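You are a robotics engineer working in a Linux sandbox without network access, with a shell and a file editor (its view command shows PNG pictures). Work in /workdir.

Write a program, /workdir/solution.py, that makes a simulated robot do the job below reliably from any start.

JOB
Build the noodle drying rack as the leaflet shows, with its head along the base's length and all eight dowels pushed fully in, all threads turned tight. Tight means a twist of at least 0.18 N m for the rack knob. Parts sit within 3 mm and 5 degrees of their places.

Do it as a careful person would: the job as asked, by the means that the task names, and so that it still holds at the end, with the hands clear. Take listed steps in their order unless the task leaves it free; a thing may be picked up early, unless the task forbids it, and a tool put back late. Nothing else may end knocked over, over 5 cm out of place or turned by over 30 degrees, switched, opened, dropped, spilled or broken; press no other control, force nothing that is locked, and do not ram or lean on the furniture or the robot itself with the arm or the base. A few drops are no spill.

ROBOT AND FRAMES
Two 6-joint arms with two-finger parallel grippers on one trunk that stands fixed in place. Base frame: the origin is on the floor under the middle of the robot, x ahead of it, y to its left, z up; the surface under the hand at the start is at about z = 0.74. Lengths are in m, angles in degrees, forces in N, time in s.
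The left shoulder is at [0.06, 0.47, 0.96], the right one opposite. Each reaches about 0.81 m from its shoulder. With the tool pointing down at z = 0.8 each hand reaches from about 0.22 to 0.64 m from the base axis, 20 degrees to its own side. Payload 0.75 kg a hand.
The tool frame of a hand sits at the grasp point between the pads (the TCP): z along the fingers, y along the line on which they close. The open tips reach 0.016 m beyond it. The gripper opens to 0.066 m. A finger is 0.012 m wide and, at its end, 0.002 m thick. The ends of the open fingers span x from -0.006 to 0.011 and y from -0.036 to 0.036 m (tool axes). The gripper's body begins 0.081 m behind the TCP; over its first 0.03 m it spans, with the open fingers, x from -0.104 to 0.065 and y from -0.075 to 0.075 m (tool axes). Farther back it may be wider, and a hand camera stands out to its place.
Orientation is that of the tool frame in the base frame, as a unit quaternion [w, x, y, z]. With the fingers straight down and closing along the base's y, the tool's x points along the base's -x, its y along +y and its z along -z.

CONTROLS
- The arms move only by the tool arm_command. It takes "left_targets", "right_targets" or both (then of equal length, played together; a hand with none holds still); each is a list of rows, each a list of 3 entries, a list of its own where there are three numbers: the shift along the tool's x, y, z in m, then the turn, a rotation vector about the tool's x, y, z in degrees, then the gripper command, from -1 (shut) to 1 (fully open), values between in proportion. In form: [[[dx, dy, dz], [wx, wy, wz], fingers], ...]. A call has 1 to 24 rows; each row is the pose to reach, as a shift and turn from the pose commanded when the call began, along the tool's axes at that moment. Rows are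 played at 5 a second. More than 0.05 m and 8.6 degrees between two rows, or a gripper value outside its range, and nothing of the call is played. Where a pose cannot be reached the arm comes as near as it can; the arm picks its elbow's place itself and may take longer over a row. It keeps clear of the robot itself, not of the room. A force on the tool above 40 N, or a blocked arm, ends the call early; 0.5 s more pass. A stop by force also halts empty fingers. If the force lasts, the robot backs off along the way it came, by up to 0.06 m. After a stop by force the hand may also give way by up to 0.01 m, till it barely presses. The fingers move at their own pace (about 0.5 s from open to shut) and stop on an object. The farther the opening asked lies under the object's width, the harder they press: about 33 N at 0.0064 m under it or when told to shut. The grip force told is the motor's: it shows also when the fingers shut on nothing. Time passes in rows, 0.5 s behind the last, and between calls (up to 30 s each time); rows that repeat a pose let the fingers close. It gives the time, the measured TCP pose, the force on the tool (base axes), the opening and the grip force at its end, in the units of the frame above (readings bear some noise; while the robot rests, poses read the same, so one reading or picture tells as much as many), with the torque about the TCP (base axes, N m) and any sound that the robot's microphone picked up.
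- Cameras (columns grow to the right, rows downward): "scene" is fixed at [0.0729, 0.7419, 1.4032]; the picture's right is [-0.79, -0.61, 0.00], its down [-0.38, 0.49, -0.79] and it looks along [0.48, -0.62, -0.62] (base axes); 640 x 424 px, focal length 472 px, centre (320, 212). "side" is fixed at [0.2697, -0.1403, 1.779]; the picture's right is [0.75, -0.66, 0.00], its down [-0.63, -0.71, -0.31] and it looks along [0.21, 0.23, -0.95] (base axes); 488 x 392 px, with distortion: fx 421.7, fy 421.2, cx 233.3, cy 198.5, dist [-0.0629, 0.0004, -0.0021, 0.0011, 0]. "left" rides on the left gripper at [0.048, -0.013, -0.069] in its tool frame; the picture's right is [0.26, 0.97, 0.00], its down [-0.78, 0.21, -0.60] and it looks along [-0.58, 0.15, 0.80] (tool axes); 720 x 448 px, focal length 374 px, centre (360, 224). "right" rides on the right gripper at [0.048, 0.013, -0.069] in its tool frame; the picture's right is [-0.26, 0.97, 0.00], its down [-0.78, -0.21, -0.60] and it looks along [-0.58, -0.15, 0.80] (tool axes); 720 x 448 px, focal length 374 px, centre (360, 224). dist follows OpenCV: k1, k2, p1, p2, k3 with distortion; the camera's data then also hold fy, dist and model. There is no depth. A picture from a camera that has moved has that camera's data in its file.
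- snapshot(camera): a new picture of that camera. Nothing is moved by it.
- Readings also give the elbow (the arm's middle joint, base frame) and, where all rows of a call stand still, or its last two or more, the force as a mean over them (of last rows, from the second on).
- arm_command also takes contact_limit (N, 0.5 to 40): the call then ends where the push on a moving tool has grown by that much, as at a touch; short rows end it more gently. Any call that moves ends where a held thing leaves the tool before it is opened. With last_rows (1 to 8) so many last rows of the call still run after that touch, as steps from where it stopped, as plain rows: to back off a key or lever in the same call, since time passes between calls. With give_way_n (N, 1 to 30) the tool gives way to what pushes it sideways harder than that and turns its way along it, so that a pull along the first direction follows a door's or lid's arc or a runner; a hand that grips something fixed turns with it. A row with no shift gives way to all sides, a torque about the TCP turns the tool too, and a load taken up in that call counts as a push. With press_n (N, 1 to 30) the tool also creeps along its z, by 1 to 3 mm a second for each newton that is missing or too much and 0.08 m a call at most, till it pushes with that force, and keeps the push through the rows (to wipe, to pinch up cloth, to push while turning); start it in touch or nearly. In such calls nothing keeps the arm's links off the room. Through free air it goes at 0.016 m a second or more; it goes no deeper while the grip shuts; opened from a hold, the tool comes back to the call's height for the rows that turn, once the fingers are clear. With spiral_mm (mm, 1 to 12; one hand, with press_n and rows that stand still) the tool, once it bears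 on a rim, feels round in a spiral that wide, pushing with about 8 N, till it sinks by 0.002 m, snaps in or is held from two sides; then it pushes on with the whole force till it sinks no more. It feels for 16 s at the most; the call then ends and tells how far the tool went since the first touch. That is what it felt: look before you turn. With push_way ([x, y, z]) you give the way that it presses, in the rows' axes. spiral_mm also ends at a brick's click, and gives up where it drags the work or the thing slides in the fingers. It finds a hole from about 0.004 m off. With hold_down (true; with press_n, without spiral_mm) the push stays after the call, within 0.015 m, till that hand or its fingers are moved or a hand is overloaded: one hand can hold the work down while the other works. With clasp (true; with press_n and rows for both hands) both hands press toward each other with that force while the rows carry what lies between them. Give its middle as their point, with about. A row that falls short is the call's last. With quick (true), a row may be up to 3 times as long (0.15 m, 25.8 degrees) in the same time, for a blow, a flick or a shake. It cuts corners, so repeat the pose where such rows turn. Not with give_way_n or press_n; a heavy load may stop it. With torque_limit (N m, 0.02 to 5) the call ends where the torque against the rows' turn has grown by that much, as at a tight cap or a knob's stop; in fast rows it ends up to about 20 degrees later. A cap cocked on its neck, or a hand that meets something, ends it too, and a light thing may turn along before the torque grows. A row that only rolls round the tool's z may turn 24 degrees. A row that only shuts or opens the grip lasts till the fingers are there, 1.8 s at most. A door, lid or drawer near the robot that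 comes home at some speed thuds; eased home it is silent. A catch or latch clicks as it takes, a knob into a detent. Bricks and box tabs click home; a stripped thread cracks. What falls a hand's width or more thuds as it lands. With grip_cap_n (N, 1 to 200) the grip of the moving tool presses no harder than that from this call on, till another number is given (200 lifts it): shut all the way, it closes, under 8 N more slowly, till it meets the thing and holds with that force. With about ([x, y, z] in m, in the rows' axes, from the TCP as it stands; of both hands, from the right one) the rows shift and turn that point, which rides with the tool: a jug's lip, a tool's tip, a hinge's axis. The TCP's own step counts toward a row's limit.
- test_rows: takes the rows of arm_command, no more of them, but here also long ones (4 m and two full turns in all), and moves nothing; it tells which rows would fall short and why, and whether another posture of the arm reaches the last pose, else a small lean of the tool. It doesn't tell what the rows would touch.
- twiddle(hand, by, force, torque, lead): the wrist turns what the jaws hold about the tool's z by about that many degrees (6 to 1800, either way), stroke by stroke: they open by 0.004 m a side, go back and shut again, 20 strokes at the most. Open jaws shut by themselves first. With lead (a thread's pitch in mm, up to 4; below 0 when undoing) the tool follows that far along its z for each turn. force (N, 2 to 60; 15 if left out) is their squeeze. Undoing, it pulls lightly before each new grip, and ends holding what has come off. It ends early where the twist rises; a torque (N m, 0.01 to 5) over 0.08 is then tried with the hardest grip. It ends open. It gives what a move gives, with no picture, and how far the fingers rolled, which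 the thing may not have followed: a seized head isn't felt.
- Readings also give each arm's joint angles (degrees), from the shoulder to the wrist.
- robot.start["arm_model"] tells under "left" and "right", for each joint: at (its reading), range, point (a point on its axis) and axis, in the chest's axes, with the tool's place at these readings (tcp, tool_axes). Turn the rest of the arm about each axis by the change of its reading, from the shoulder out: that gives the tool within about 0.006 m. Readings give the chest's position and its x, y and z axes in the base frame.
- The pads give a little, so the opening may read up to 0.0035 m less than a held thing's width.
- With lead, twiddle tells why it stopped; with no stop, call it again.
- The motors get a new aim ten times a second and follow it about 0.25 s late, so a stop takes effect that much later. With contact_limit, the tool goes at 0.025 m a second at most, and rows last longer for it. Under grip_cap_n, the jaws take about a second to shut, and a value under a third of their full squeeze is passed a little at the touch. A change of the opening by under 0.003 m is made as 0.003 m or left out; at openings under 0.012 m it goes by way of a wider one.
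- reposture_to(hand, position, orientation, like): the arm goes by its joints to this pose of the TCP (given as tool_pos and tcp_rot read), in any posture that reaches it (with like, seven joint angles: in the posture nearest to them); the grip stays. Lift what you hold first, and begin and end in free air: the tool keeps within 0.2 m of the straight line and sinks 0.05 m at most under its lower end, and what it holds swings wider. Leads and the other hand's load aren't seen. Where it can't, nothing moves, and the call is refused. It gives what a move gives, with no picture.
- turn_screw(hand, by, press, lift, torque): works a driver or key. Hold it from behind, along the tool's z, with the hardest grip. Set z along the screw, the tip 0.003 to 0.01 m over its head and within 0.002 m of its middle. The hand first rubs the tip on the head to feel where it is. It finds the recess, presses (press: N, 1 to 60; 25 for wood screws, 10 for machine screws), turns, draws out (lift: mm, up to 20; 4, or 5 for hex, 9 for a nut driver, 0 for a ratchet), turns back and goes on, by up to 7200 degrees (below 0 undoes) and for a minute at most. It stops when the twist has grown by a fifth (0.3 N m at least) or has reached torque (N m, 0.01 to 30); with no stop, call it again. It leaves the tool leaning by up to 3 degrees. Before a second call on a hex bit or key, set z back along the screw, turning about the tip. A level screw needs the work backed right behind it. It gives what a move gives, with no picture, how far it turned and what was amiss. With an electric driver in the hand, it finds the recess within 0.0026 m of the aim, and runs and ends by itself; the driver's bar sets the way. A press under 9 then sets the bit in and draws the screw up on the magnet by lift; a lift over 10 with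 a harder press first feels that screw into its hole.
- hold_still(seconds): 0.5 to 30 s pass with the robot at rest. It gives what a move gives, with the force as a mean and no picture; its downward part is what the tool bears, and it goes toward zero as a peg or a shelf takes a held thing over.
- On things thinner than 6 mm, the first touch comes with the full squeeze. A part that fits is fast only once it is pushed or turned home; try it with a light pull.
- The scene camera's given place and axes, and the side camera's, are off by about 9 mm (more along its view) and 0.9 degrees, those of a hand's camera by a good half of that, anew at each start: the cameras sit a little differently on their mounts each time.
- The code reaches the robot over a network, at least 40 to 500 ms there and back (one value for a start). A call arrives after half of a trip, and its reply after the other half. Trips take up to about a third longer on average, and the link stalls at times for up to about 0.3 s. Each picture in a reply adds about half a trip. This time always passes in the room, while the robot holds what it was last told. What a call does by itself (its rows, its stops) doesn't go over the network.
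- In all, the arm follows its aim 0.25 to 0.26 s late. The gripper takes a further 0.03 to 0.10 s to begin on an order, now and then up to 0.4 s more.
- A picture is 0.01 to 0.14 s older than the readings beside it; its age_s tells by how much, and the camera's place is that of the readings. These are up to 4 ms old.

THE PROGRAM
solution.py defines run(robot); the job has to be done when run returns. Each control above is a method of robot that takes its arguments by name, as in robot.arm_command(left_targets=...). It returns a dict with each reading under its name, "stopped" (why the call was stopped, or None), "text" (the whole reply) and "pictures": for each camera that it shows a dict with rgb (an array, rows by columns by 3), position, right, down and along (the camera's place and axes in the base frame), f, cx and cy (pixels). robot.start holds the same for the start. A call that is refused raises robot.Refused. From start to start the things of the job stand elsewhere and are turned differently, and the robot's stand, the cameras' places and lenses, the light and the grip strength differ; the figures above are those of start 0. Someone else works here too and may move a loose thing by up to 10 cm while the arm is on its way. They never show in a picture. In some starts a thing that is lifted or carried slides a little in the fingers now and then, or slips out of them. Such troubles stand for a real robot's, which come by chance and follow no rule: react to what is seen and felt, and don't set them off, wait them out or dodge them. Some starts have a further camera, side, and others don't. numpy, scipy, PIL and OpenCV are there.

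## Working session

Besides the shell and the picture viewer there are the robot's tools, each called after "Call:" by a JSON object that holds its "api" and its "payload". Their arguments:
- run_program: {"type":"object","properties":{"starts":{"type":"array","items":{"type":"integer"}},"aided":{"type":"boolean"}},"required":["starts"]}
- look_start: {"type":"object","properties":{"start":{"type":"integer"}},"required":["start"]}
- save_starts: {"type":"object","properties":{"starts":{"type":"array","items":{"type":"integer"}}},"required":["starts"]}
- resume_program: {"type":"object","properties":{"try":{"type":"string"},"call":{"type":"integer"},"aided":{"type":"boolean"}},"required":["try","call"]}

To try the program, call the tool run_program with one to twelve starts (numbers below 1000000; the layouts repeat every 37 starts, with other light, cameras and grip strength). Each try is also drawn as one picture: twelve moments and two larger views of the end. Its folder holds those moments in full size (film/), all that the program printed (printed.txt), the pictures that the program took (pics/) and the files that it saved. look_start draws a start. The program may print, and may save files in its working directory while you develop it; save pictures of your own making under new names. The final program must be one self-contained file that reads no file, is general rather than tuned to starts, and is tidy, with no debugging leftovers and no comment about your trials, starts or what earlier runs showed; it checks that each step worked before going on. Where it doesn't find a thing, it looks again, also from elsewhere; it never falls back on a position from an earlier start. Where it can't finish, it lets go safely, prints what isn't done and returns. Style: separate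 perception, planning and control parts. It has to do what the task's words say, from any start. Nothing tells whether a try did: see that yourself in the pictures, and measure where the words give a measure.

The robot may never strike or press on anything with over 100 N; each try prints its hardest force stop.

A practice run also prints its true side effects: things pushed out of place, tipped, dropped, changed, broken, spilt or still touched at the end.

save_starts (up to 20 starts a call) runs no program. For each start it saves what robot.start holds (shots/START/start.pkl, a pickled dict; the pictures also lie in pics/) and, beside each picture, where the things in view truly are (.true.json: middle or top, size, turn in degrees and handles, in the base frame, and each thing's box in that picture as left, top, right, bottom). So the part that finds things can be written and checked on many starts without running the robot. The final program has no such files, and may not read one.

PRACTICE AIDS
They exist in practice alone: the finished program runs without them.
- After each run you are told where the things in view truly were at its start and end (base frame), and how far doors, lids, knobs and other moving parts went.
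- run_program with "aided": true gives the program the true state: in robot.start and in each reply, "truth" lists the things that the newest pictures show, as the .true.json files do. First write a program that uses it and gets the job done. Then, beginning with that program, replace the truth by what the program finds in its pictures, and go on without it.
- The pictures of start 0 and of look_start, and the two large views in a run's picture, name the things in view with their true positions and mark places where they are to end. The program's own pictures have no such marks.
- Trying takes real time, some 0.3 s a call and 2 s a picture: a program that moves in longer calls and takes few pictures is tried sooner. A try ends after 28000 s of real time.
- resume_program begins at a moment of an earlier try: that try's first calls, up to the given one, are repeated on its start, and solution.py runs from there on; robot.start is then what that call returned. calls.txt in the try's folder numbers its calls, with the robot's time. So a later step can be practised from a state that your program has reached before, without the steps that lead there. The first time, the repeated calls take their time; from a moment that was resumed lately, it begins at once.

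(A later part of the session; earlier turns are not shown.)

```bash
cd /workdir/dev; sed -n 1,330p src/e_planning.py
```

```text
# ================================================================================ planning

class Kinematics:
    """A six-joint arm with a spherical wrist, measured from the robot's arm model."""
    USED = [0, 1, 3, 4, 5, 6]
    STRAIGHTEST_ELBOW = 19.0

    def __init__(self, start, side):
        model = start['arm_model'][side]
        chest = np.array(start['chest position'])
        points = np.array(model['point'])[self.USED] + chest
        upper = points[2] - points[1]
        self.shoulder = points[1]
        self.sense = np.sign(model['axis'][0][2])
        self.upper, self.fore = norm(upper), norm(points[4] - points[2])
        self.hand = norm(np.array(model['tcp']) + chest - points[4])
        ahead = spin(2, self.sense * model['at'][0]) @ EX
        self.crank = np.degrees(np.arctan2(upper @ ahead, upper[2])) - model['at'][1]
        self.limits = np.array(model['range'], float)[self.USED]
        self.limits[2] = self.STRAIGHTEST_ELBOW, 150.0

    def chain(self, q):
        """The tool's pose, the elbow and the wrist."""
        q = np.moveaxis(np.asarray(q, float), -1, 0)
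        waist = spin(2, self.sense * q[0])
        elbow = self.shoulder + self.upper * (waist @ spin(1, q[1] + self.crank))[..., 2]
        R = waist @ spin(1, q[1] + q[2])
        wrist = elbow + self.fore * R[..., 2]
        R = R @ spin(2, self.sense * q[3]) @ spin(1, q[4]) @ spin(2, self.sense * q[5])
        return pose(R, wrist + self.hand * R[..., 2]), elbow, wrist

    def forward(self, q):
        return self.chain(q)[0]

    def inverse(self, T, near=np.zeros(6)):
        """Joint angles for tool poses, with the wrist turned as `near` has it. For a pose that
        is too far the arm is stretched straight, which lies outside the limits."""
        w = T[..., :3, 3] - self.hand * T[..., :3, 2] - self.shoulder
        cosine = np.clip((dot(w, w) - self.upper ** 2 - self.fore ** 2) / (2 * self.upper * self.fore), -1, 1)
        bend = np.arccos(cosine)
        lift = np.arctan2(norm(w[..., :2]), w[..., 2]) - np.arctan2(
            self.fore * np.sin(bend), self.upper + self.fore * cosine)
        M = np.swapaxes(spin(2, bearing(w)) @ spin(1, np.degrees(lift + bend)), -1, -2) @ T[..., :3, :3]
        twist = wrap(self.sense * bearing(M[..., :2, 2]) - near[3])
        flip = np.abs(twist) > 90
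        roll = self.sense * bearing(M[..., 2, :2] * [-1, 1]) + 180 * flip
        return np.stack([self.sense * bearing(w), np.degrees(lift) - self.crank, np.degrees(bend) + self.crank,
                         near[3] + wrap(twist, 180), angle_between(M[..., 2], EZ) * np.where(flip, -1, 1),
                         near[5] + wrap(roll - near[5])], -1)

    def room(self, q):
        """Degrees left to the nearest joint limit."""
        return np.minimum(q - self.limits[:, 0], self.limits[:, 1] - q).min(-1)

    def strain(self, q):
        """A cost that grows toward a stretched elbow, a straight wrist and the joint limits."""
        room = self.room(q)
        short = [(50 - q[..., 2]) / 15, (22 - np.abs(q[..., 4])) / 10, (15 - room) / 10,
                 (np.abs(q[..., 3]) - 60) / 20, (np.abs(q[..., 5]) - 110) / 50]
        return np.where(room > 2, (np.maximum(short, 0) ** 2).sum(0), np.inf)

    def jacobian(self, q):
        """The TCP's shift and turn (six columns) for a degree of each joint (six rows)."""
        return difference(self.forward(q + 0.01 * np.eye(6)), self.forward(q)) / 0.01

    def overhang(self, q):
        """A measure of the weight that the shoulder bears."""
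        T, elbow, wrist = self.chain(q)
        out = spin(2, self.sense * q[0]) @ EX
        return (0.85 * elbow + 0.95 * wrist + 0.45 * T[:3, 3] - 2.25 * self.shoulder) @ out

    def balls(self, q, carried):
        """The centres and radii of spheres that cover the arm and the spheres that its tool carries."""
        T, elbow, wrist = self.chain(q)
        links = [self.shoulder + (elbow - self.shoulder) * s for s in (0.6, 0.8, 1)]
        links += [elbow + (wrist - elbow) * s for s in (0.17, 0.34, 0.51, 0.68, 0.85)]
        radii = np.r_[[0.065] * 3, [0.045] * 5, carried[:, 3]]
        return np.concatenate([np.stack(links, -2), apply(T, carried[:, :3])], -2), radii


DECK = ((-0.5, -0.7, 0.0), (0.19, 0.7, 0.85))
PILLAR = ((-0.5, -0.2, 0.0), (0.0, 0.2, 2.0))
SIDE_BOUNDS = [((-1, 0.73, 0), (2, 2, 2)), ((-1, -2, 0), (2, -0.73, 2))]


class Clearance:
    """Tells for joint angles how far an arm, with its load, stays from everything else."""
    FAR = 0.045

    def __init__(self, arm, world, gap=None, loaded=True, alone=False):
        self.kin = arm.kin
        self.carried = self.cover(arm, world, gap, loaded)
        boxes = [(np.eye(4), box) for box in (DECK, PILLAR, *SIDE_BOUNDS, *world.keep_out())]
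        boxes += [(inv(thing.T), box) for thing in world.things if thing.holder is None for box in thing.shape.boxes]
        self.frames = np.array([frame for frame, _ in boxes])
        corners = np.array([box for _, box in boxes], float)
        self.centres, self.halves = corners.mean(1), (corners[:, 1] - corners[:, 0]) / 2
        outlines = apply(inv(self.frames), self.centres[:, None] + SIGNS * self.halves[:, None])
        self.lows, self.highs = outlines.min(1), outlines.max(1)
        other = world.other(arm)
        self.other = None if alone else other.kin.balls(other.joints(), self.cover(other, world, None, True))

    @staticmethod
    def cover(arm, world, gap, loaded):
        balls = [hand_balls(arm.gap() if gap is None else gap, arm.side)]
        for thing in world.things:
            if loaded and thing.holder is arm:
                load = thing.shape.balls()
                balls.append(np.c_[apply(thing.local, load[:, :3]), load[:, 3]])
        return np.vstack(balls)

    def lowest(self, q):
        centres, radii = self.kin.balls(np.array(q), self.carried)
        return (centres[..., 2] - radii).min()

    def __call__(self, q, floor=TABLE_Z):
        centres, radii = self.kin.balls(np.atleast_2d(q), self.carried)
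        free = np.minimum(centres[..., 2] - floor - radii, self.FAR)
        reach = radii[:, None] + self.FAR
        near = ((centres.min(0) - reach < self.highs[:, None]) & (centres.max(0) + reach > self.lows[:, None])).all(-1)
        for k in np.flatnonzero(near.any(1)):
            beyond = np.abs(apply(self.frames[k], centres[:, near[k]]) - self.centres[k]) - self.halves[k]
            apart = norm(np.maximum(beyond, 0)) + np.minimum(beyond.max(-1), 0)
            free[:, near[k]] = np.minimum(free[:, near[k]], apart - radii[near[k]])
        if self.other is not None:
            points, (others, sizes) = centres.reshape(-1, 3), self.other
            squared = dot(points, points)[:, None] - 2 * points @ others.T + dot(others, others)
            apart = (np.sqrt(np.maximum(squared, 0)) - sizes).min(1) - 0.012
            free = np.minimum(free, apart.reshape(free.shape) - radii)
        return free.min(-1)


def rate(arm, poses, clearance=None, least=0.002, wanted=0.01):
    """A cost for each tool pose; infinite where the arm cannot take it or would touch something."""
    q = arm.kin.inverse(poses.reshape(-1, 4, 4))
    cost = arm.kin.strain(q - arm.offsets)
    usable = np.flatnonzero(np.isfinite(cost)) if clearance else []
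    for i in range(0, len(usable), 200):
        k = usable[i:i + 200]
        free = clearance(q[k])
        cost[k] += np.where(free < least, np.inf, 2 * np.maximum(wanted - free, 0) / (wanted - least))
    return cost.reshape(poses.shape[:-2])


SWEEP_PER_DEGREE = np.radians([0.75, 0.75, 0.5, 0.22, 0.28, 0.13])


def ways_out(arm, q):
    """Postures in which the tool has been drawn back, raised, or both."""
    tool = arm.kin.forward(q)
    behind = unit(tool[:3, 2] * (1, 1, 0) - tool[:3, 0] * (1, 1, 0))
    back, up = grid((0, 0.05, 0.11), (0, 0.05, 0.11, 0.2))
    return arm.kin.inverse(shifted(tool, np.outer(up, EZ) - np.outer(back, behind))[1:], q)


def plan_route(arm, clearance, goal):
    """Corner postures of a free way to the goal, found in a lazily checked road map. It stays
    above the height of loose things, since they may have been moved."""
    start, wanted = arm.joints(), 0.025
    floor = np.clip(clearance.lowest([start, goal]) - 0.012, TABLE_Z, TABLE_Z + 0.03)
    ends = clearance([start, goal], floor) - 0.003

    def free(q):
        near_ends = [end + 0.08 * norm((q - at) * SWEEP_PER_DEGREE) for end, at in zip(ends, (start, goal))]
        return clearance(q, floor) > np.minimum(np.minimum(*near_ends), wanted)

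    def passable(a, b):
        return free(np.linspace(a, b, int(norm((b - a) * SWEEP_PER_DEGREE) / 0.012) + 2)).all()

    if passable(start, goal):
        return [goal]
    random = np.random.default_rng(0)
    exits = np.vstack([ways_out(arm, start), ways_out(arm, goal), park_posture(arm)])
    for count, wanted in ((30, wanted), (200, wanted), (300, wanted / 2)):
        between = start + (goal - start) * np.clip(random.uniform(-0.3, 1.3, (count, 1)), 0, 1)
        nodes = np.vstack([exits, between + random.uniform(0.1, 1.2, (count, 1)) * random.normal(
            (0, -12, 0, 0, 0, 0), (18, 15, 20, 15, 20, 15), (count, 6))])
        nodes = np.vstack([start, goal, nodes[(arm.kin.room(nodes - arm.offsets) > 3) & free(nodes)]])
        lengths = norm((nodes[:, None] - nodes) * SWEEP_PER_DEGREE) + 0.05
        checked = set()
        for _ in range(100 + count):
            before = dijkstra(lengths, indices=1, return_predecessors=True)[1]
            if before[0] < 0:
                break
            way = [0]
            while way[-1] != 1:
                way.append(before[way[-1]])
            for a, b in zip(way, way[1:]):
                if (a, b) not in checked and not passable(nodes[a], nodes[b]):
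                    lengths[[node for node in (a, b) if node > 1]] += 0.03
                    lengths[a, b] = lengths[b, a] = np.inf
                    break
                checked.add((a, b))
            else:
                return list(nodes[way[1:]])
    raise NoPlan(f'the {arm.side} arm finds no free way')


def park_posture(arm):
    return np.array([arm.kin.sense * np.sign(arm.kin.shoulder[1]) * 8, -25, 105, 0, 85, 0])


def view_poses(arm, centre, heading, dip, distance, angle, lean):
    """Tool poses from which the hand's camera sees a point, `angle` off the fingers' direction."""
    R = hand_axes(heading, 90 - dip - angle, lean)
    sight = unit(spin(1, -angle) @ EZ - 8 * arm.mount[1, 3] * EY)
    offset = sight * np.asarray(distance)[..., None] + arm.mount[:3, 3]
    return pose(R, centre - (R @ offset[..., None])[..., 0])


def plan_overviews(arm, world, centre, count, taken=()):
    """Postures that look at a point of the table and differ, as much as they can, from one
    another and from those already taken."""
    poses = view_poses(arm, centre, *grid(np.arange(-100, 101, 20), (40, 55, 70, 85), (0.3, 0.35, 0.4),
                                          (24, 30), (-25, 0, 25)))
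    q = arm.kin.inverse(poses[rate(arm, poses, Clearance(arm, world, FULL_GAP), 0.03, 0.04) < 1.5])
    if not len(q):
        return []

    def apart(others):
        return norm((q - np.array(others)[:, None]) / (0.5, 0.7, 1, 1, 1, 2))

    chosen = [] if len(taken) else [q[apart(q).mean(0).argmin()]]
    while len(chosen) < count:
        chosen.append(q[apart([*taken, *chosen]).min(0).argmax()])
    order = [arm.joints()]
    while chosen:
        order.append(chosen.pop(norm((np.array(chosen) - order[-1]) * SWEEP_PER_DEGREE).argmin()))
    return order[1:]


def plan_close_view(arm, world, centre, subjects, across, distance=0.18):
    """A posture from which the hand's camera sees much of the subjects around a point, looking as
    squarely as it can across the given directions. Also gives its line of sight."""
    poses = view_poses(arm, centre, *grid(np.arange(-135, 136, 15), (15, 25, 35, 50, 65, 80),
                                          distance * np.array([1, 1.25, 1.6]), (22,), (-20, 0, 20)))
    cameras, q = poses @ arm.mount, arm.kin.inverse(poses)
    sights = centre - cameras[:, :3, 3]
    cost = (rate(arm, poses) + 3 * ((unit(sights) @ np.transpose(across)) ** 2).sum(1) + 2 * norm(sights) / distance
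            + 1.5 * norm((q - arm.joints()) * SWEEP_PER_DEGREE))
    order = np.argsort(cost)[:np.isfinite(cost).sum()]
    clearance, fingers, marks = Clearance(arm, world, FULL_GAP), hand_shape(FULL_GAP), []
    for subject in subjects:
        points = apply(subject.T, subject.shape.edges[:, :3])
        points = points[norm(points - centre) < 0.1]
        near = [thing for thing in world.things if norm(thing.T[:3, 3] - centre) < 0.25 and thing is not subject]
        marks.append((points[::1 + len(points) // 30], [(t.shape, t.T) for t in near] + world.other(arm).hand()))
    rated = [(np.inf, 0)]
    for i in order:
        if cost[i] > min(rated)[0] - 1 and len(rated) > 5:
            break
        free, eye = clearance(q[i])[0], cameras[i, :3, 3]
        if free > 0.015:
            total = cost[i] + max(0.04 - free, 0) / 0.025
            for points, scene in marks:
                local = apply(inv(cameras[i]), points)
                reached = cast(scene + [(fingers, poses[i])], eye, unit(points - eye))[0]
                shown = (np.abs(local[:, :2]) < local[:, 2:] * (0.9, 0.56)).all(1) & (reached > norm(points - eye))
                total += 7 * (1 - shown.mean()) ** 2
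            rated.append((total, i))
    for _, i in sorted(rated[1:])[:5]:
        with suppress(NoPlan):
            plan_route(arm, clearance, q[i])
            return q[i], unit(sights[i])
    raise NoPlan(f'the {arm.side} hand finds no place to look from')


STAND_OFF, LIFT = 0.08, 0.06 * EZ
Grasp = namedtuple('Grasp', 'cost arm thing grip turn hold')


def hold_costs(arm, grip, poses, away, world=None):
    """The cost of each hold (last axis) on a part at each of the poses: for coming with open
    fingers, for holding it there and for taking it `away`. Without a world, only reach counts."""
    tools = poses[..., None, :, :] @ grip.holds
    near, far = world and Clearance(arm, world, grip.opening, False, True), world and Clearance(
        arm, world, FULL_GAP, False, True)
    return (rate(arm, tools, near, 0.001, 0.006) + 0.3 * rate(arm, backed(tools, STAND_OFF), far, 0.008, 0.02)
            + 0.5 * rate(arm, shifted(tools, away)))


def pick_costs(arm, thing, world, grips=GRIPS):
    """The cost of each of a thing's turns (rows) with each hold (columns)."""
    grip = grips[thing.shape]
    rolled = angle_between(grip.alike[:, :3, 2], EZ) / 40 if thing.shape is DOWEL else np.zeros(len(grip.alike))
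    return hold_costs(arm, grip, thing.T @ grip.alike, LIFT, world) + grip.costs + rolled[:, None] ** 2


def least_pick_cost(world, thing):
    return min(pick_costs(arm, thing, world).min() for arm in world.arms)


def seating_costs(arm, seat, world=None):
    """The cost of each hold for bringing a part into a seat."""
    costs = hold_costs(arm, GRIPS[seat.shape], seat.place() @ seat.alike, -seat.hover * seat.way, world).min(0)
    return costs + (0 if arm.side in seat.sides else np.inf)


def plan_grasp(world, thing, seat):
    """The best arm and hold for bringing a thing to a seat."""
    grasps, grip = [], GRIPS[thing.shape]
    for arm in world.arms:
        cost = pick_costs(arm, thing, world) + seating_costs(arm, seat, world)
        i, j = np.unravel_index(cost.argmin(), cost.shape)
        grasps.append(Grasp(cost[i, j], arm, thing, grip, grip.alike[i], grip.holds[j]))
    best = min(grasps, key=lambda grasp: grasp.cost)
    if best.cost == np.inf:
        raise NoPlan(f'no arm can both take the {thing.name} and fit it')
    return best


def plan_dowels(world, seats):
    """Shares out the loose dowels among seats that are filled in this order: each fitted dowel
    stands in the way of later picks. Gives the whole cost and the dowel for the first seat."""
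    dowels, costs = world.loose(DOWEL), []
    for i, seat in enumerate(seats):
        then = world.imagined(extra=[Thing(DOWEL, earlier.place()) for earlier in seats[:i]])
        own, other = sorted(world.arms, key=lambda arm: arm.side not in seat.sides)
        direct = [pick_costs(own, dowel, then).min() for dowel in dowels]
        costs.append([cost if cost < 15 else min(15 + pick_costs(other, dowel, then).min(), 100)
                      for cost, dowel in zip(direct, dowels)])
    rows, columns = linear_sum_assignment(costs)
    return np.array(costs)[rows, columns].sum(), dowels[columns[0]]


def plan_turn(world, thing, seat):
    """The turn in its seat that suits the arm best for a thing as it is held."""
    arm, tools = thing.holder, seat.place() @ seat.alike @ inv(thing.local)
    clearance = Clearance(arm, world, GRIPS[thing.shape].opening, False, True)
    cost = rate(arm, np.array([tools, backed(tools, 0.05), shifted(tools, -seat.hover * seat.way)]),
```

```bash
cd /workdir/dev; sed -n 330,570p src/e_planning.py
```

```text
    cost = rate(arm, np.array([tools, backed(tools, 0.05), shifted(tools, -seat.hover * seat.way)]),
                clearance, 0.0, 0.006).sum(0)
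    if thing.shape is DOWEL:
        cost += (np.abs(tools[:, 2, 1]) / 0.3) ** 2
    if cost.min() == np.inf or arm.side not in seat.sides:
        raise NoPlan(f'the {thing.name} cannot be fitted as it is held')
    return seat.alike[cost.argmin()]


def gaps(shape, poses, things):
    """How far a shape at each pose (rows) stays from each thing (columns)."""
    low, high = np.min(shape.boxes, (0, 1)), np.max(shape.boxes, (0, 1))
    out = np.full((len(poses), len(things)), np.inf)
    for j, thing in enumerate(things):
        balls = thing.shape.balls()
        centres = apply(thing.T, balls[:, :3])
        low_lying = centres[:, 2] < TABLE_Z + 0.06
        if low_lying.any():
            local = apply(inv(poses), centres[low_lying])[..., :2]
            beyond = np.maximum(np.maximum(low[:2] - local, local - high[:2]), 0)
            out[:, j] = (norm(beyond) - balls[low_lying, 3]).min(1)
    return out


def upright_turns(grip):
    return grip.alike[grip.alike[:, 2, 2] > 0.999]


def rate_spots(world, thing, spots, seat, reserved=()):
    """Those of some poses on the table that are free for a thing, each with a cost for the lack of
    room and for taking the thing on to its seat. `reserved` stand for space to be kept free."""
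    grip = GRIPS[thing.shape]
    room = gaps(thing.shape, spots, world.imagined([thing], reserved).things).min(1)
    usable = (room > 0.02) & (world.overhang(thing.shape, spots) < -0.01)
    spots, cost = spots[usable], np.maximum(0.06 - room[usable], 0) / 0.02
    if seat:
        cost += np.min([(hold_costs(arm, grip, spots[:, None] @ upright_turns(grip), LIFT).min(1)
                         + grip.costs + seating_costs(arm, seat)).min(1) for arm in world.arms], 0)
    return spots, cost


def plan_spot(world, thing, seat=None, reserved=()):
    """A grasp on a thing and a free spot for it on the table, from which it can be taken to its
    seat. A thing that is held keeps its hold; a light one may be taken by a rough hold."""
    shape = thing.shape
    grips = ROUGH_GRIPS if shape is not HEAD and least_pick_cost(world, thing) == np.inf else GRIPS
    grip, upright = grips[shape], upright_turns(grips[shape])
    x, y, yaw = grid(np.arange(0.3, 0.62, 0.025), np.arange(-0.48, 0.49, 0.03),
                     {KNOB: [0], POST: np.arange(0, 360, 30)}.get(shape, np.arange(0, 180, 30)))
    spots, onward = rate_spots(world, thing, level(x, y, TABLE_Z + MIDDLE_HEIGHT[shape], yaw), seat, reserved)
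    onward += norm(spots[:, :2, 3] - thing.T[:2, 3])
    options = []
    for arm in [thing.holder] if thing.holder else world.arms:
        if thing.holder:
            picking, holds = np.zeros((1, 1)), inv(thing.local)[None]
            placing = rate(arm, spots[:, None, None] @ upright[:, None] @ holds)
        else:
            picking, holds = pick_costs(arm, thing, world, grips), grip.holds
            placing = hold_costs(arm, grip, spots[:, None] @ upright, LIFT)
        cost = onward[:, None, None] + placing + picking.min(0)
        for i, k, j in zip(*np.unravel_index(np.argsort(cost, None)[:200], cost.shape)):
            options.append((Grasp(cost[i, k, j], arm, thing, grip, grip.alike[picking[:, j].argmin()], holds[j]),
                            spots[i] @ upright[k]))
    clearances = {arm: Clearance(arm, world.imagined([thing]), grip.opening, False, True) for arm in world.arms}
    for grasp, spot in sorted(options, key=lambda option: option[0].cost):
        tools = np.array([spot @ grasp.hold, backed(spot @ grasp.hold, STAND_OFF)])
        if np.isfinite(grasp.cost + rate(grasp.arm, tools, clearances[grasp.arm], 0.001).sum()):
            return grasp, spot
    raise NoPlan(f'the {thing.name} cannot be taken to a free spot')


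def over_knob(arm, head, tilt=0.0):
    """The tool pointing down round the knob, its tips just clear of the head, its roll at zero."""
    tips = apply(head, 0.021 * EZ)
    return backed(pose(hand_axes(bearing(tips - arm.kin.shoulder), tilt), tips), 0.016)


def before_knob(arm, head):
    return backed(over_knob(arm, head, 12), 0.045)


def twisting_cost(arm, head, margin=0.0):
    tool = over_knob(arm, head)
    return rate(arm, shifted(tool, margin * unit(tool[..., :3, 3] - arm.kin.shoulder)))


BACKING_OPENING = 0.026
BACKING_TILTS, BACKING_LEANS = grid((38, 31), (0, -10, 10))


def backing_poses(seat):
    """Tool poses that set the fingertips on the head on either side of the hole opposite a seat."""
    R = hand_axes(0, BACKING_TILTS, BACKING_LEANS)
    opposite = seat.place() @ pose(spin(2, 180), (DOWEL_HALF - HOLE_DEPTH + 2 * HEAD_HALF_WIDTH, 0, 0))
    return opposite[..., None, :, :] @ pose(R, -R @ (-0.004, 0, 0.016))


def plan_backing(world, arm, seat):
    """Which of the backing poses suits the arm best."""
    poses = shifted(backing_poses(seat), 0.004 * seat.way)
    clearance = Clearance(arm, world, BACKING_OPENING)
    cost = rate(arm, np.array([poses, backed(poses, 0.04)]), clearance, -0.002, 0.003).sum(0)
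    cost += np.abs(BACKING_LEANS) / 30 + (38 - BACKING_TILTS) / 20
    if cost.min() == np.inf:
        raise NoPlan(f'the {arm.side} hand cannot hold the head against the push')
    return cost.argmin()


def station_costs(world, stations):
    """How hard it is for the arms to build the rest of the rack with the base at each pose."""
    head = Thing(HEAD, stations @ POST_ON_BASE @ HEAD_ON_POST)
    cost = 1.5 * np.min([twisting_cost(arm, head.T, 0.008) for arm in world.arms], 0)
    for part in world.loose(HEAD):
        cost += np.min([(hold_costs(arm, GRIPS[HEAD], head.T[:, None] @ HALF_TURNS, 0.06 * EZ).min(1)
                         + np.minimum(pick_costs(arm, part, world).min(0), 3)).min(1) for arm in world.arms], 0)
    for (face, arm), along in product(zip((1, -1), world.arms), HOLES_ALONG_HEAD[::3]):
        seat = dowel_seat(head, face, along)
        tools = np.array([seat.place(), seat.place(seat.hover + 0.03)]) @ GRIPS[DOWEL].holds[0]
        cost += 0.3 * rate(arm, tools).sum(0) + 0.5 * rate(world.other(arm), backing_poses(seat)).min(1)
    return cost


def finished_rack(base):
    head = Thing(HEAD, base @ POST_ON_BASE @ HEAD_ON_POST)
    return [Thing(BASE, base), Thing(POST, base @ POST_ON_BASE), head] + [
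        Thing(DOWEL, dowel_seat(head, face, along).place()) for face, along in product((1, -1), HOLES_ALONG_HEAD)]


def slides(start, goal):
    """Ways for a thing over the table: it turns all along, late or early."""
    s = np.linspace(0, 1, 17)
    shift, turn = goal[:3, 3] - start[:3, 3], wrap(yaw_of(goal) - yaw_of(start), 180)
    for whole in [turn] + [turn - 180 * np.sign(turn)] * bool(abs(turn) > 60):
        for moved, turned in ((s, s), (1 - (1 - s) ** 2, s ** 2), (1 - (1 - s) ** 4, s ** 4), (s ** 2, 1 - (1 - s) ** 2)):
            yield level(*(start[:3, 3] + np.outer(moved, shift)).T, yaw_of(start) + whole * turned)


def plan_slide(world, handle, grip, way):
    """The grasp on a handle that takes it farthest along a way, and that part of the way."""
    best = np.inf, None, 0
    for arm in world.arms:
        tools = way[:, None, None] @ grip.alike[:, None] @ grip.holds
        around = Clearance(arm, world.imagined(world.group(handle)), grip.opening, False, True)
        along = rate(arm, tools, around, 0.008, 0.02)
        along[1:][np.abs(np.diff(arm.kin.inverse(tools), axis=0)).max(-1) > 40] = np.inf
        cost = (hold_costs(arm, grip, handle.T @ grip.alike, 0 * EZ, world) + grip.costs + np.maximum.accumulate(along)
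                + 0.3 * rate(arm, backed(tools, 0.06)) + 12 * np.linspace(1, 0, len(way))[:, None, None])
        cost[:-1] += 1
        k, i, j = np.unravel_index(cost.argmin(), cost.shape)
        if cost[k, i, j] < best[0] and k > 0:
            best = cost[k, i, j], Grasp(cost[k, i, j], arm, handle, grip, grip.alike[i], grip.holds[j]), k
    return best[1], way[:best[2] + 1]


def plan_base_slide(world, way):
    return plan_slide(world, world.one(POST), POST_AS_HANDLE, way @ POST_ON_BASE)


def plan_pull(world, thing, seat):
    """For a thing that no hand can lift where it lies: a rough grasp, and a way over the table to
    where one can."""
    around, steps = world.imagined([thing]), np.arange(-0.18, 0.181, 0.02)
    x, y, yaw = grid(thing.T[0, 3] + steps, thing.T[1, 3] + steps, yaw_of(thing.T) + np.arange(-60, 61, 15))
    goals, cost = rate_spots(world, thing, level(x, y, thing.T[2, 3], yaw), seat)
    cost += norm(difference(goals, thing.T) / np.repeat((0.06, 30), 3))
    allowed = np.minimum(gaps(thing.shape, thing.T[None], around.things)[0] - 0.002, 0.006)
    for goal in goals[np.argsort(cost)[:150]]:
        ways = [way for way in slides(thing.T, goal) if (gaps(thing.shape, way, around.things) > allowed).all()]
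        there = Thing(thing.shape, goal)
        if ways and least_pick_cost(around.imagined(extra=[there]), there) < np.inf:
            grasp, way = plan_slide(world, thing, ROUGH_GRIPS[thing.shape], ways[0])
            if len(way) == len(ways[0]):
                return grasp, way
    raise NoPlan(f'no hand can get at the {thing.name}')


def relay_cost(world, head, station, margin):
    """With the base within a margin of a pose: the cost of passing the head from one arm to the
    other by a free spot, if no arm can both take it and fit it."""
    base, post = finished_rack(station)[:2]
    then, seat = world.imagined(world.fitted, [base, post]), head_seat(post)
    with suppress(NoPlan):
        plan_grasp(then, head, seat)
        return 0
    with suppress(NoPlan):
        grasp, _ = plan_spot(then, head, seat, [Thing(BASE, shifted(station, margin * n)) for n in ring(EZ, 4)])
        return min(0.2 * grasp.cost, 10)
    return 20


def plan_station(world, reluctance):
    """A way for the base to a pose where the arms can finish the rack, and the parts that lie in
    that way. The way is None if a move would not gain more than the reluctance."""
    base = world.one(BASE)
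    x, y, yaw = grid(np.arange(0.35, 0.5, 0.01), np.arange(-0.14, 0.141, 0.014), np.arange(-45, 46, 9))
    here = level(*base.T[:3, 3], yaw_of(base.T))
    stations = np.concatenate([here[None], level(x, y, here[2, 3], yaw)])
    movable, fixed = world.loose(HEAD, KNOB), world.loose(DOWEL, REST, LEAFLET)
    allowed = np.minimum(gaps(BASE, here[None], fixed)[0] - 0.004, 0.012)
    reached = np.array([least_pick_cost(world, part) < np.inf for part in movable])
    margins, tolls = np.where(reached, 0.022, 0.0), np.where(reached, 0.6, 3.0)

    def crowding(poses):
        room = gaps(BASE, poses, fixed)
        blocked = (room < allowed).any(1) | (world.overhang(BASE, poses) > 0.012)
        return np.where(blocked, np.inf, np.maximum(0.03 - room.min(1), 0) / 0.02)

    def hindering(poses):
        return gaps(BASE, poses, movable) < margins

    costs = station_costs(world, stations) + crowding(stations)
    costs[1:] += reluctance + np.abs(wrap(yaw - yaw_of(here), 180)) / 90
    costs[1:][world.overhang(BASE, stations[1:]) > -0.005] = np.inf
    bound = costs + np.r_[0, hindering(stations[1:]) @ tolls]
    best = np.inf, None, []
    for i in np.argsort(bound)[:40]:
        if bound[i] >= best[0] - 0.2:
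            break
        built = world.imagined(world.fitted + movable, finished_rack(stations[i]))
        nearest = sorted(world.loose(DOWEL), key=lambda dowel: norm(dowel.T[:3, 3] - stations[i, :3, 3]))[:2]
        cost = costs[i] + sum(0.3 * min(15, least_pick_cost(built, dowel)) for dowel in nearest)
        for part, stays in zip(movable, reached & ~(hindering(stations[i:i + 1])[0] & (i > 0))):
            if part.shape is HEAD and stays and cost < best[0]:
                cost += relay_cost(world, part, stations[i], 0.015 * (i > 0))
        if i == 0:
            best = min(best, (cost, None, []), key=lambda option: option[0])
            continue
        for way in sorted(slides(here, stations[i]), key=lambda way: crowding(way).max())[:2]:
            hits = hindering(way[1:]).any(0)
            in_the_way = [part for part, hit in zip(movable, hits) if hit]
            total = cost + 0.5 * crowding(way).max() + hits @ tolls
            grasp = total < best[0] and plan_base_slide(world.imagined(in_the_way), way)[0]
            if grasp and total + 0.2 * grasp.cost < best[0]:
                best = total + 0.2 * grasp.cost, way, in_the_way
    if best[0] == np.inf:
        raise NoPlan('there is no place for the base where the arms can finish the rack')
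    return best[1:]
```

```bash
cd /workdir/dev; cat src/f_control.py
```

```text
# ================================================================================ control

class Stopped(Trouble):
    """The robot ended a move early."""


class Link:
    """Passes calls to the robot and keeps its latest readings."""

    def __init__(self, robot):
        self.robot, self.readings = robot, robot.start

    def call(self, name, **arguments):
        try:
            reply = getattr(self.robot, name)(**arguments)
        except self.robot.Refused as refusal:
            raise Trouble(f'the robot refused {name}: {refusal}') from refusal
        if 'left_tool_pos' in reply:
            self.readings = reply
        return reply


class Arm:
    """One arm. Joint angles and poses are the calibrated ones, unless they are called motor
    angles or aims."""
    STIFFNESS = np.array([2.55, 4.0, 5.5, 1.45, 2.7, 0.165])

    def __init__(self, link, side):
        self.link, self.side = link, side
        self.kin = Kinematics(link.robot.start, side)
        self.offsets, self.mount = np.zeros(6), CAMERA_MOUNT[side]
        self.opening, self.aim, self.trim = FULL_GAP, None, np.zeros(6)

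    def reading(self, name):
        return self.link.readings[f'{self.side}_{name}']

    def motors(self):
        told = np.array(self.reading('joint angles'))[Kinematics.USED]
        w, x, y, z = self.reading('tcp_rot')
        fine = self.kin.inverse(pose(Rotation.from_quat([x, y, z, w]).as_matrix(), self.reading('tool_pos')), told)
        return fine if np.abs(fine - told).max() < 1 else told

    def joints(self):
        return self.motors() + self.offsets

    def tool(self):
        return self.kin.forward(self.joints())

    def gap(self):
        return self.reading('finger_gap')

    def hand(self):
        return [(hand_shape(self.gap()), self.tool())]

    def grips(self, width):
        return width - 0.0065 < self.gap() < width + 0.003

    def picture(self):
        return self.link.call('snapshot', camera=self.side)['pictures'][self.side]

    def solve(self, T, near=None):
        q = self.kin.inverse(T, self.joints() if near is None else near)
        if self.kin.room(q - self.offsets) < -2:
            raise NoPlan(f'the {self.side} arm cannot reach a pose that it needs')
        return q

    def aim_for(self, q, way=0, force=np.zeros(3)):
        """The aim that brings the soft joints to q against sag and friction, moving each the
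        given way (-1 to 1), with the TCP exerting a force."""
        overhang = self.kin.overhang(q)
        sag = np.array([0, -0.13 - 1.52 * overhang, -0.34, 0, 0, 0]) + self.trim
        friction = np.array([0.155, 0.48 + 0.76 * overhang, 0.38, 0.18, 0.17, 0.14])
        torques = np.degrees(self.kin.jacobian(q)[:, :3] @ force)
        return q - self.offsets + sag + way * friction + torques / self.STIFFNESS

    def go_by_joints(self, aim):
        T = self.kin.forward(aim)
        x, y, z, w = Rotation.from_matrix(T[:3, :3]).as_quat().tolist()
        self.link.call('reposture_to', hand=self.side, position=T[:3, 3].tolist(), orientation=[w, x, y, z],
                       like=np.insert(aim, 2, 0).tolist())
        self.aim = aim

    def anchor(self):
        """Rows count from the commanded pose, which no reading tells: this sets it."""
        self.go_by_joints(self.aim_for(self.joints()))

    def spaced(self, aims):
        """The aims, with more between them where a row would be too long."""
        out, last = [], self.aim
        for aim in aims:
            for count in range(1, 200):
                steps = np.linspace(last, aim, count + 1)
                d = difference(self.kin.forward(steps[1:]), self.kin.forward(steps[:-1]))
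                only_roll = np.abs(aim - last)[:5].max() < 1e-6
                turn = np.abs(aim - last).max() / count / 22 if only_roll else max(
                    norm(d[:, 3:]).max() / 8, np.abs(aim - last).max() / count / 12)
                if norm(d[:, :3]).max() < 0.042 and turn < 1:
                    break
            out += list(steps[1:])
            last = aim
        return out

    def rows(self, aims):
        steps = inv(self.kin.forward(self.aim)) @ self.kin.forward(aims)
        fingers = float(np.clip(2 * self.opening / FULL_GAP - 1, -1, 1))
        return [[D[:3, 3].tolist(), rotvec(D[:3, :3]).tolist(), fingers] for D in steps]

    def send(self, aims, **options):
        aims = self.spaced(aims)
        for i in range(0, len(aims), 24):
            command({self: aims[i:i + 24]}, **options)

    def follow(self, path, in_touch=False, pause=0, force=np.zeros(3)):
        """Moves through joint angles, then eases the aim so that the joints rest at the last.
        In free air, what the joints fall short trims later aims."""
        before = last = self.joints()
        way, aims = np.zeros(6), []
        for q in path:
            moved = np.abs(q - last) > 0.03
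            way, last = np.where(moved, np.sign(q - last), way), np.where(moved, q, last)
            aims += [self.aim_for(q, way, force)] * (1 + pause)
        self.send(aims + [aims[-1]] * (3 - pause) + [self.aim_for(path[-1], 0.3 * way, force)])
        short = path[-1] - self.joints()
        if not in_touch and np.abs(short).max() < 2.5:
            gain = 0.4 + 0.03 * min(np.abs(path[-1] - before).max(), 10)
            self.trim = np.clip(self.trim + gain * np.clip(short, -0.8, 0.8) * np.abs(way), -1.5, 1.5)

    def travel(self, route):
        """Follows corner postures through free air. Rows can stick where the wrist is nearly
        straight, so such a stretch is made by the joints."""
        done = 0
        for i, steps in enumerate(np.linspace([self.joints(), *route[:-1]], route, 60, axis=1)):
            stretch = steps[np.abs(steps[:, 4]) < 8]
            if len(stretch):
                self.follow([*route[done:i], stretch[0]], pause=2)
                with suppress(Trouble):
                    self.go_by_joints(self.aim_for(stretch[-1]))
                done = i
        self.follow(route[done:], pause=2)

    def straight(self, T, step=0.02):
        """Joint angles along the straight way to a pose."""
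        q, here = self.joints(), self.tool()
        d = difference(T, here)
        count = int(max(norm(d[:3]) / step, norm(d[3:]) / min(6, 300 * step))) + 1
        path = []
        for i in range(count):
            q = self.solve(nudged(here, d * (i + 1) / count), q)
            path.append(q)
        return path

    def glide(self, T, step=0.02, in_touch=False):
        self.follow(self.straight(T, step), in_touch)

    def short_of(self, T):
        return T[:3, 3] - self.tool()[:3, 3]

    def settle(self, T, tolerance=0.0006, step=0.01, loose=np.zeros(3)):
        """Goes to a pose and corrects till it is there; along `loose` it may be further off."""
        for attempt in range(9):
            d = difference(T, self.tool())
            miss = d[:3] - 0.7 * (d[:3] @ loose) * loose
            if max(norm(miss), norm(d[3:]) / 1000) < tolerance * (1 + 0.08 * attempt):
                return
            self.glide(T, step)
        if norm(self.short_of(T)) > 0.003 + tolerance:
            raise Trouble(f'the {self.side} hand does not get to its place')

    def relax(self):
        """Stops pressing on whatever the hand touches."""
        aim = self.aim_for(self.joints())
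        self.send([(self.aim + aim) / 2, aim, aim])

    def set_opening(self, opening):
        self.opening = opening
        self.send([self.aim] * 3)

    def rolled(self):
        """The last joint's angle, counted clockwise as seen along the fingers."""
        return self.kin.sense * self.motors()[5]

    def roll(self, angle, pace=20, **options):
        """Turns the last joint alone to such an angle, by `pace` degrees a row."""
        goal = np.r_[self.aim[:5], self.kin.sense * angle]
        count = int(abs(goal[5] - self.aim[5]) / pace) + 1
        self.send([*np.linspace(self.aim, goal, count + 1)[1:], goal, goal], **options)

    def twist(self):
        """The torque that resists a clockwise roll."""
        return -self.tool()[:3, 2] @ self.reading('ft_torque')


def command(aims, **options):
    """Plays lists of aims, one for each arm given."""
    link = next(iter(aims)).link
    reply = link.call('arm_command', **{f'{arm.side}_targets': arm.rows(aims[arm]) for arm in aims}, **options)
    for arm in aims:
        arm.aim = aims[arm][-1]
    astray = 'out of reach' in reply['text'] or any(np.abs(arm.motors() - arm.aim).max() > 20 for arm in aims)
    if reply['stopped'] or astray:
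        for arm in aims:
            arm.anchor()
        if reply['stopped']:
            raise Stopped(f"a move was stopped: {reply['stopped']}")
        raise Trouble('an arm did not follow its rows')


def drag(arm, tools):
    """Takes something that rubs on the table through tool poses. The hand presses it down a
    little and makes up for the lag as it goes."""
    path, lag = [arm.joints()], np.zeros(6)
    for tool in tools[1:]:
        path.append(arm.solve(tool, path[-1]))
    for stretch in np.array_split(path[1:], len(path) // 5 + 1) + [np.array(path[-1:])]:
        arm.follow(stretch + lag, in_touch=True, pause=1, force=-3 * EZ)
        lag = np.clip(lag + 0.7 * (stretch[-1] - arm.joints()), -2.5, 2.5)


def wiggle(arm, radius):
    """Presses down lightly and circles, so that a part that has caught on a rim slides in."""
    here = arm.tool()
    circles = [nudged(here, np.r_[radius * spin(2, angle)[:, 0], 0, 0, 600 * radius * np.sin(np.radians(angle / 2))])
               for angle in range(0, 721, 60)]
    arm.follow([arm.solve(T) for T in (*circles, here)], in_touch=True, force=-6 * EZ)


def press_between(pusher, backer, way, travel, entry):
    """One hand pushes along `way` by about `travel`, till it meets a firm stop, while the other
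    holds against it. The force rises in small steps, equal on both sides, and each hand is steered
    to stay on its line. Over the `entry` part of the travel the force stays so low that the
    fingers cannot slide."""
    arms, signs = (pusher, backer), (1, -1)
    starts = [arm.tool() for arm in arms]
    steering, force, balance, closed = np.zeros((2, 6)), 0.0, 0.0, 0.0

    def aims(share):
        goals = [arm.solve(T) for arm, T in zip(arms, (shifted(starts[0], closed * way), starts[1]))]
        ahead = np.clip(20 * (pusher.solve(shifted(pusher.tool(), 0.002 * way)) - pusher.joints()), -1, 1)
        return [arm.aim_for(q, share * ahead * (sign > 0), share * (sign * force - balance) * way) + share * steer
                for arm, q, sign, steer in zip(arms, goals, signs, steering)]

    for _ in range(40):
        shorts = np.array([difference(start, arm.tool()) for arm, start in zip(arms, starts)])
        along = shorts[:, :3] @ way
        gained, closed = along[1] - along[0] - closed, along[1] - along[0]
        most = 9 if closed < entry else 18 if closed < travel - 0.003 else 12
        if gained < 0.0015 and force >= most or closed > travel + 0.006:
            break
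        if gained < 0.0015:
            force += 3
        balance -= 200 * (along[1] + gained / 2)
        shorts[:, :3] -= np.outer(along, way)
        steering += [0.5 * np.linalg.lstsq(arm.kin.jacobian(arm.joints()).T, short, 1e-6)[0]
                     for arm, short in zip(arms, shorts)]
        steering = np.clip(steering, -1.5, 1.5)
        command({arm: [(arm.aim + aim) / 2, aim, aim] for arm, aim in zip(arms, aims(1))})
    command(dict(zip(arms, zip(*[aims(share) for share in (0.8, 0.6, 0.4, 0.2, 0, 0)]))))


def regrip(arm, q, opening, angle):
    """Opens the fingers, rolls the hand to an angle and grips again at the posture q, pressing
    down a little so that a thread takes."""
    def bear_down(force):
        arm.send([np.r_[arm.aim_for(q, 0, -force * EZ)[:5], arm.aim[5]]] * 3)

    bear_down(0)
    arm.set_opening(opening)
    arm.roll(angle)
    arm.trim[:5] += 0.3 * (q - arm.joints())[:5]
    bear_down(0)
    arm.set_opening(0)
    bear_down(5)


def unscrew(arm, q, opening):
    """Turns what lies between the fingers anticlockwise by three strokes."""
    for _ in range(3):
        regrip(arm, q, opening, 140)
        arm.roll(-150, 10)


def screw_down(arm, q, opening):
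    """Turns what lies between the fingers clockwise, stroke by stroke, till it begins to resist."""
    for _ in range(10):
        regrip(arm, q, opening, -150)
        try:
            arm.roll(140, 6.5, torque_limit=0.17)
        except Stopped:
            return
    raise Trouble('the thread does not take')


def screw_tight(arm, q, opening):
    """Turns it on in small steps till the twist is well above what is asked, the wrist's own
    friction taken off. The pads may first slide off the knob's lobes into its hollows."""
    for start in (-12, -27, 3):
        regrip(arm, q, opening, start)
        while arm.rolled() < start + 55 and arm.grips(GRIPS[KNOB].width + 0.002):
            asked = arm.rolled() + 3.5
            arm.roll(asked)
            if arm.twist() > 2 * TIGHT_TWIST or asked - arm.rolled() > 3:
                return arm.roll(arm.rolled())
    raise Trouble('the knob does not get tight')
```

```bash
cd /workdir/dev; sed -n 1,300p src/g_job.py
```

```text
# ================================================================================ the job

class Job:
    """The steps of the leaflet. Each can be taken up again after a trouble."""
    MIDDLE = np.array([0.5, 0.0, TABLE_Z + 0.02])
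    SIDE_PLACES = ((0.37, 0.2), (0.38, 0.38), (0.57, 0.36), (0.58, 0.2))

    def __init__(self, robot):
        link = Link(robot)
        self.arms = [Arm(link, side) for side in ('left', 'right')]
        self.cameras = {arm: Camera(arm) for arm in self.arms}
        self.world = World(self.arms)
        self.overviews = {arm: [] for arm in self.arms}
        self.doubted = []

    # ---------------------------------------------------------------- getting about

    def travel(self, arm, goal):
        self.check_holds()
        if not self.world.held(arm):
            arm.opening = FULL_GAP
        clearance = Clearance(arm, self.world, max(arm.opening, arm.gap()))
        arm.travel(plan_route(arm, clearance, goal))

    def go(self, arm, tool):
        self.travel(arm, arm.solve(tool, np.zeros(6)))

    def park(self, arm):
        if np.abs(arm.joints() - park_posture(arm)).max() > 6:
            self.travel(arm, park_posture(arm))

    def park_all(self):
        for arm in sorted(self.arms, key=lambda arm: -arm.tool()[2, 3]):
            self.park(arm)

    def check_holds(self):
        for arm in self.arms:
            thing = self.world.held(arm)
            if thing and not arm.grips(GRIPS[thing.shape].width):
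                self.world.lose(thing)
                raise Trouble(f'the {thing.name} slipped out of the {arm.side} hand')

    # ---------------------------------------------------------------- looking

    def look_over(self, arm, centre, count):
        """Views of a point of the table from postures that have not been used yet."""
        self.park(self.world.other(arm))
        views = []
        for q in plan_overviews(arm, self.world, np.array(centre), count, self.overviews[arm]):
            self.overviews[arm].append(q)
            self.travel(arm, q)
            views.append(self.cameras[arm].view())
        return views

    def look_to_the_side(self, arm):
        side = np.sign(arm.kin.shoulder[1])
        return [view for x, y in self.SIDE_PLACES for view in self.look_over(arm, (x, side * y, TABLE_Z), 1)]

    def find_base(self):
        for arm in self.arms * 3:
            for view in self.look_over(arm, self.MIDDLE, 1):
                for _, T in likely_poses([view], BASE, count=1, least=0.55):
                    return T
        raise Trouble('the base is not to be seen')

    def survey(self):
        """Calibrates the arms and their cameras on the base, and finds all the things."""
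        world = self.world
        world.things, world.fitted, world.lost = [], [], []
        for arm in self.arms:
            arm.anchor()
        self.park_all()
        centre, central, views = self.find_base()[:3, 3], [], []
        for arm in self.arms:
            central += self.look_over(arm, centre, 6)
            views += self.look_to_the_side(arm)
        views += central
        rough = [found for view in central for found in likely_poses([view], BASE, count=1)]
        for _, T in sorted(rough, key=lambda found: -found[0])[:3]:
            base = Thing(BASE, T)
            calibrate_on(world, central, [base], 0.02, 3)
            if calibrate_on(world, central, [base], 0.003, 0.5):
                break
        else:
            raise Trouble('the pictures of the base do not agree')
        for view in views:
            view.relocate()
        world.place(BASE, base.T)
        world.fitted.append(world.one(BASE))
        find_missing(world, views)
        calibrate_on(world, views, world.all(BASE, HEAD, POST), 0.002, 0.3)
        world.front = table_front(views, world.scenery())

    def find_all(self):
        """Looks for what is missing: first where it was last, then all over the table."""
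        world = self.world
        free = [arm for arm in self.arms if not world.held(arm)]
        for wide in (False, False, True, True):
            views = []
            for place in {tuple(thing.T[:2, 3].round(1)) for thing in world.lost}:
                arm = min(free, key=lambda arm: norm(arm.kin.shoulder[:2] - place))
                views += self.look_over(arm, (*place, TABLE_Z), 2)
            for arm in free if wide and world.keep_out() else ():
                views += self.look_over(arm, self.MIDDLE, 2) + self.look_to_the_side(arm)
            if views:
                find_missing(world, views)
        if world.keep_out():
            raise Trouble('not to be seen: ' + ', '.join(shape.name for shape in world.COUNTS if world.missing(shape)))

    def watch(self, arm, centre, subjects, across, count=1):
        """Close views of things around a point, each from a direction across those before."""
        views = []
        for _ in range(count):
            q, sight = plan_close_view(arm, self.world, centre, subjects, across)
            self.travel(arm, q)
            views.append(self.cameras[arm].view())
            across = [*across, sight]
        return views

    def locate(self, views, things, hands=()):
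        """Updates things from close views. The first must show, or it counts as lost."""
        bodies = measure(self.world, views, things, hands)
        if not bodies[0].confirmed():
            self.world.lose(things[0])
            raise Trouble(f'the {things[0].name} is not where it was')
        for thing, body in list(zip(things, bodies))[::-1]:
            if body.confirmed():
                self.world.move(thing, body.T)
        return bodies

    # ---------------------------------------------------------------- taking and putting down

    def close_on(self, grasp):
        arm, thing = grasp.arm, grasp.thing
        self.park(self.world.other(arm))
        self.go(arm, backed(thing.T @ grasp.turn @ grasp.hold, STAND_OFF))
        for _ in range(3):
            self.locate([self.cameras[arm].view()], self.world.company(thing))
            tool = thing.T @ grasp.turn @ grasp.hold
            if norm(arm.short_of(backed(tool, STAND_OFF))) < 0.008:
                break
            arm.glide(backed(tool, STAND_OFF))
        try:
            self.pinch(arm, tool, grasp.grip, thing)
        except Trouble:
            self.world.lose(thing)
            raise

    def pinch(self, arm, tool, grip, thing):
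        """Moves the opened fingers in, to a tool pose, and shuts them on a thing."""
        try:
            arm.opening = grip.opening
            arm.settle(backed(tool, 0.03), 0.0012, loose=tool[:3, 2])
            self.check_unmoved(arm, thing)
            arm.settle(tool, 0.001, 0.006)
            self.check_unmoved(arm, thing)
            arm.set_opening(0)
            if not arm.grips(grip.width):
                raise Trouble(f'the fingers did not close on the {thing.name}')
        except Trouble:
            self.withdraw(arm, grip.opening)
            raise

    def check_unmoved(self, arm, thing):
        """A loose thing may be moved while the hand comes. These views are poor, so they raise
        a doubt about each thing only once."""
        if thing in self.world.loose(thing.shape) and thing not in self.doubted:
            if not measure(self.world, [self.cameras[arm].view()], [thing])[0].unmoved():
                self.doubted.append(thing)
                raise Trouble(f'the {thing.name} seems to have been moved')

    def take(self, grasp):
        self.close_on(grasp)
        grasp.thing.holder, grasp.thing.local = grasp.arm, inv(grasp.hold)
        grasp.arm.glide(shifted(grasp.arm.tool(), LIFT), 0.012)
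        self.check_holds()

    def withdraw(self, arm, opening):
        arm.relax()
        arm.set_opening(opening)
        self.draw_back(arm)

    @staticmethod
    def draw_back(arm):
        for distance in (0.06, 0.04, 0.02):
            with suppress(NoPlan):
                return arm.glide(backed(arm.tool(), distance), 0.012)

    def let_go(self, thing):
        arm = thing.holder
        thing.hand_over(None)
        self.withdraw(arm, GRIPS[thing.shape].opening)

    def set_aside(self, thing, seat=None, reserved=()):
        """Puts a thing on a free spot of the table from which it can be taken to its seat."""
        grasp, spot = plan_spot(self.world, thing, seat, reserved)
        arm = grasp.arm
        if not thing.holder:
            self.take(grasp)
        self.park(self.world.other(arm))
        self.go(arm, shifted(spot, LIFT) @ inv(thing.local))
        arm.settle(shifted(spot, 0.012 * EZ) @ inv(thing.local), 0.002)
        arm.glide(shifted(spot, -0.003 * EZ) @ inv(thing.local), 0.003, in_touch=True)
        self.check_holds()
        self.let_go(thing)
        thing.T = levelled(thing.T, MIDDLE_HEIGHT[thing.shape])

    def slide(self, thing, grasp, way):
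        """Moves a thing over the table by taking the part that is grasped along a way."""
        world, arm, height = self.world, grasp.arm, MIDDLE_HEIGHT[thing.shape]
        self.close_on(grasp)
        hold, tools = inv(thing.T) @ arm.tool(), way @ grasp.turn @ grasp.hold
        with suppress(Trouble):
            drag(arm, shifted(tools, (arm.tool()[2, 3] - tools[0, 2, 3]) * EZ))
        world.move(thing, levelled(arm.tool() @ inv(hold), height))
        self.withdraw(arm, FULL_GAP)
        self.park(arm)
        self.locate(self.look_over(arm, thing.T[:3, 3], 2), world.company(thing))
        world.move(thing, levelled(thing.T, height))

    def fetch(self, part, seat):
        """Gets a part into a hand so that it can be fitted."""
        if part.shape is HEAD and not part.holder and least_pick_cost(self.world, part) == np.inf:
            self.slide(part, *plan_pull(self.world, part, seat))
        try:
            grasp = plan_turn(self.world, part, seat) if part.holder else plan_grasp(self.world, part, seat)
        except NoPlan:
            self.set_aside(part, seat)
            grasp = plan_grasp(self.world, part, seat)
        if not part.holder:
            self.take(grasp)

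    # ---------------------------------------------------------------- fitting

    def present(self, part, seat, looks):
        """Holds a part before its seat and measures both."""
        world, arm = self.world, part.holder
        part.local = part.local @ inv(plan_turn(world, part, seat))
        self.go(arm, seat.place(seat.hover) @ inv(part.local))
        end = seat.leading_end(seat.hover)
        across = [seat.way] + [unit(end - apply(arm.tool(), arm.mount[:3, 3]))] * (looks == 1)
        views = self.watch(world.other(arm), end + 0.015 * seat.way, [part, seat.parent], across, looks)
        views.insert(0, self.cameras[arm].view())
        self.check_holds()
        body = self.locate(views, [seat.parent, part], arm.hand())[1]
        if not body.confirmed():
            if part in self.doubted:
                self.set_aside(part, seat)
                world.lose(part)
            self.doubted.append(part)
            raise Trouble(f'the {part.name} is not seen well in the hand')

    def line_up(self, part, seat):
        part.holder.settle(seat.aim(seat.hover) @ inv(part.local), 0.002)
        part.holder.settle(seat.aim(seat.depth + 0.004) @ inv(part.local), step=0.005, loose=seat.way)

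    def advance(self, part, seat, short, wiggles=()):
        """Moves a part in till it is so far short of home, and wiggles it where it catches."""
        part.holder.glide(seat.aim(short) @ inv(part.local), 0.003, in_touch=True)
        for radius in wiggles:
            self.check_holds()
            if seat.offset(part.T)[0] > max(short, 0) + 0.0025:
                wiggle(part.holder, radius)
        self.check_holds()

    def back_out(self, part, seat):
        seat.misses += 1
        part.holder.glide(seat.place(seat.hover) @ inv(part.local), 0.004, in_touch=True)

    def inspect(self, seat, part, views):
        """How far the part is short of home and off its way, by the pictures."""
        parent, body = measure(self.world, views, [seat.parent, part])
        if parent.confirmed():
            self.world.move(seat.parent, parent.T)
        if not body.confirmed():
            return None
        part.T = body.T
        return seat.offset(part.T)

    def fit_part(self, seat):
        """Fits the post, the head or the knob, which all slide into place."""
        part = self.world.one(seat.shape)
        self.fetch(part, seat)
        arm = part.holder
        self.present(part, seat, 2)
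        slack = max(0.003, seat.depth / 4)
        try:
            self.line_up(part, seat)
            for short, enough in ((seat.depth - 0.007, seat.depth - 0.004), (-0.003, slack)):
                self.advance(part, seat, short, (0.002, 0.004, 0.006))
                if seat.offset(part.T)[0] > enough:
                    raise Trouble(f'the {part.name} did not go in')
        except Trouble:
            if part.holder:
                self.back_out(part, seat)
            raise
        self.let_go(part)
        offset = self.inspect(seat, part, [self.cameras[arm].view() for arm in (self.world.other(arm), arm)])
        if offset is None:
```

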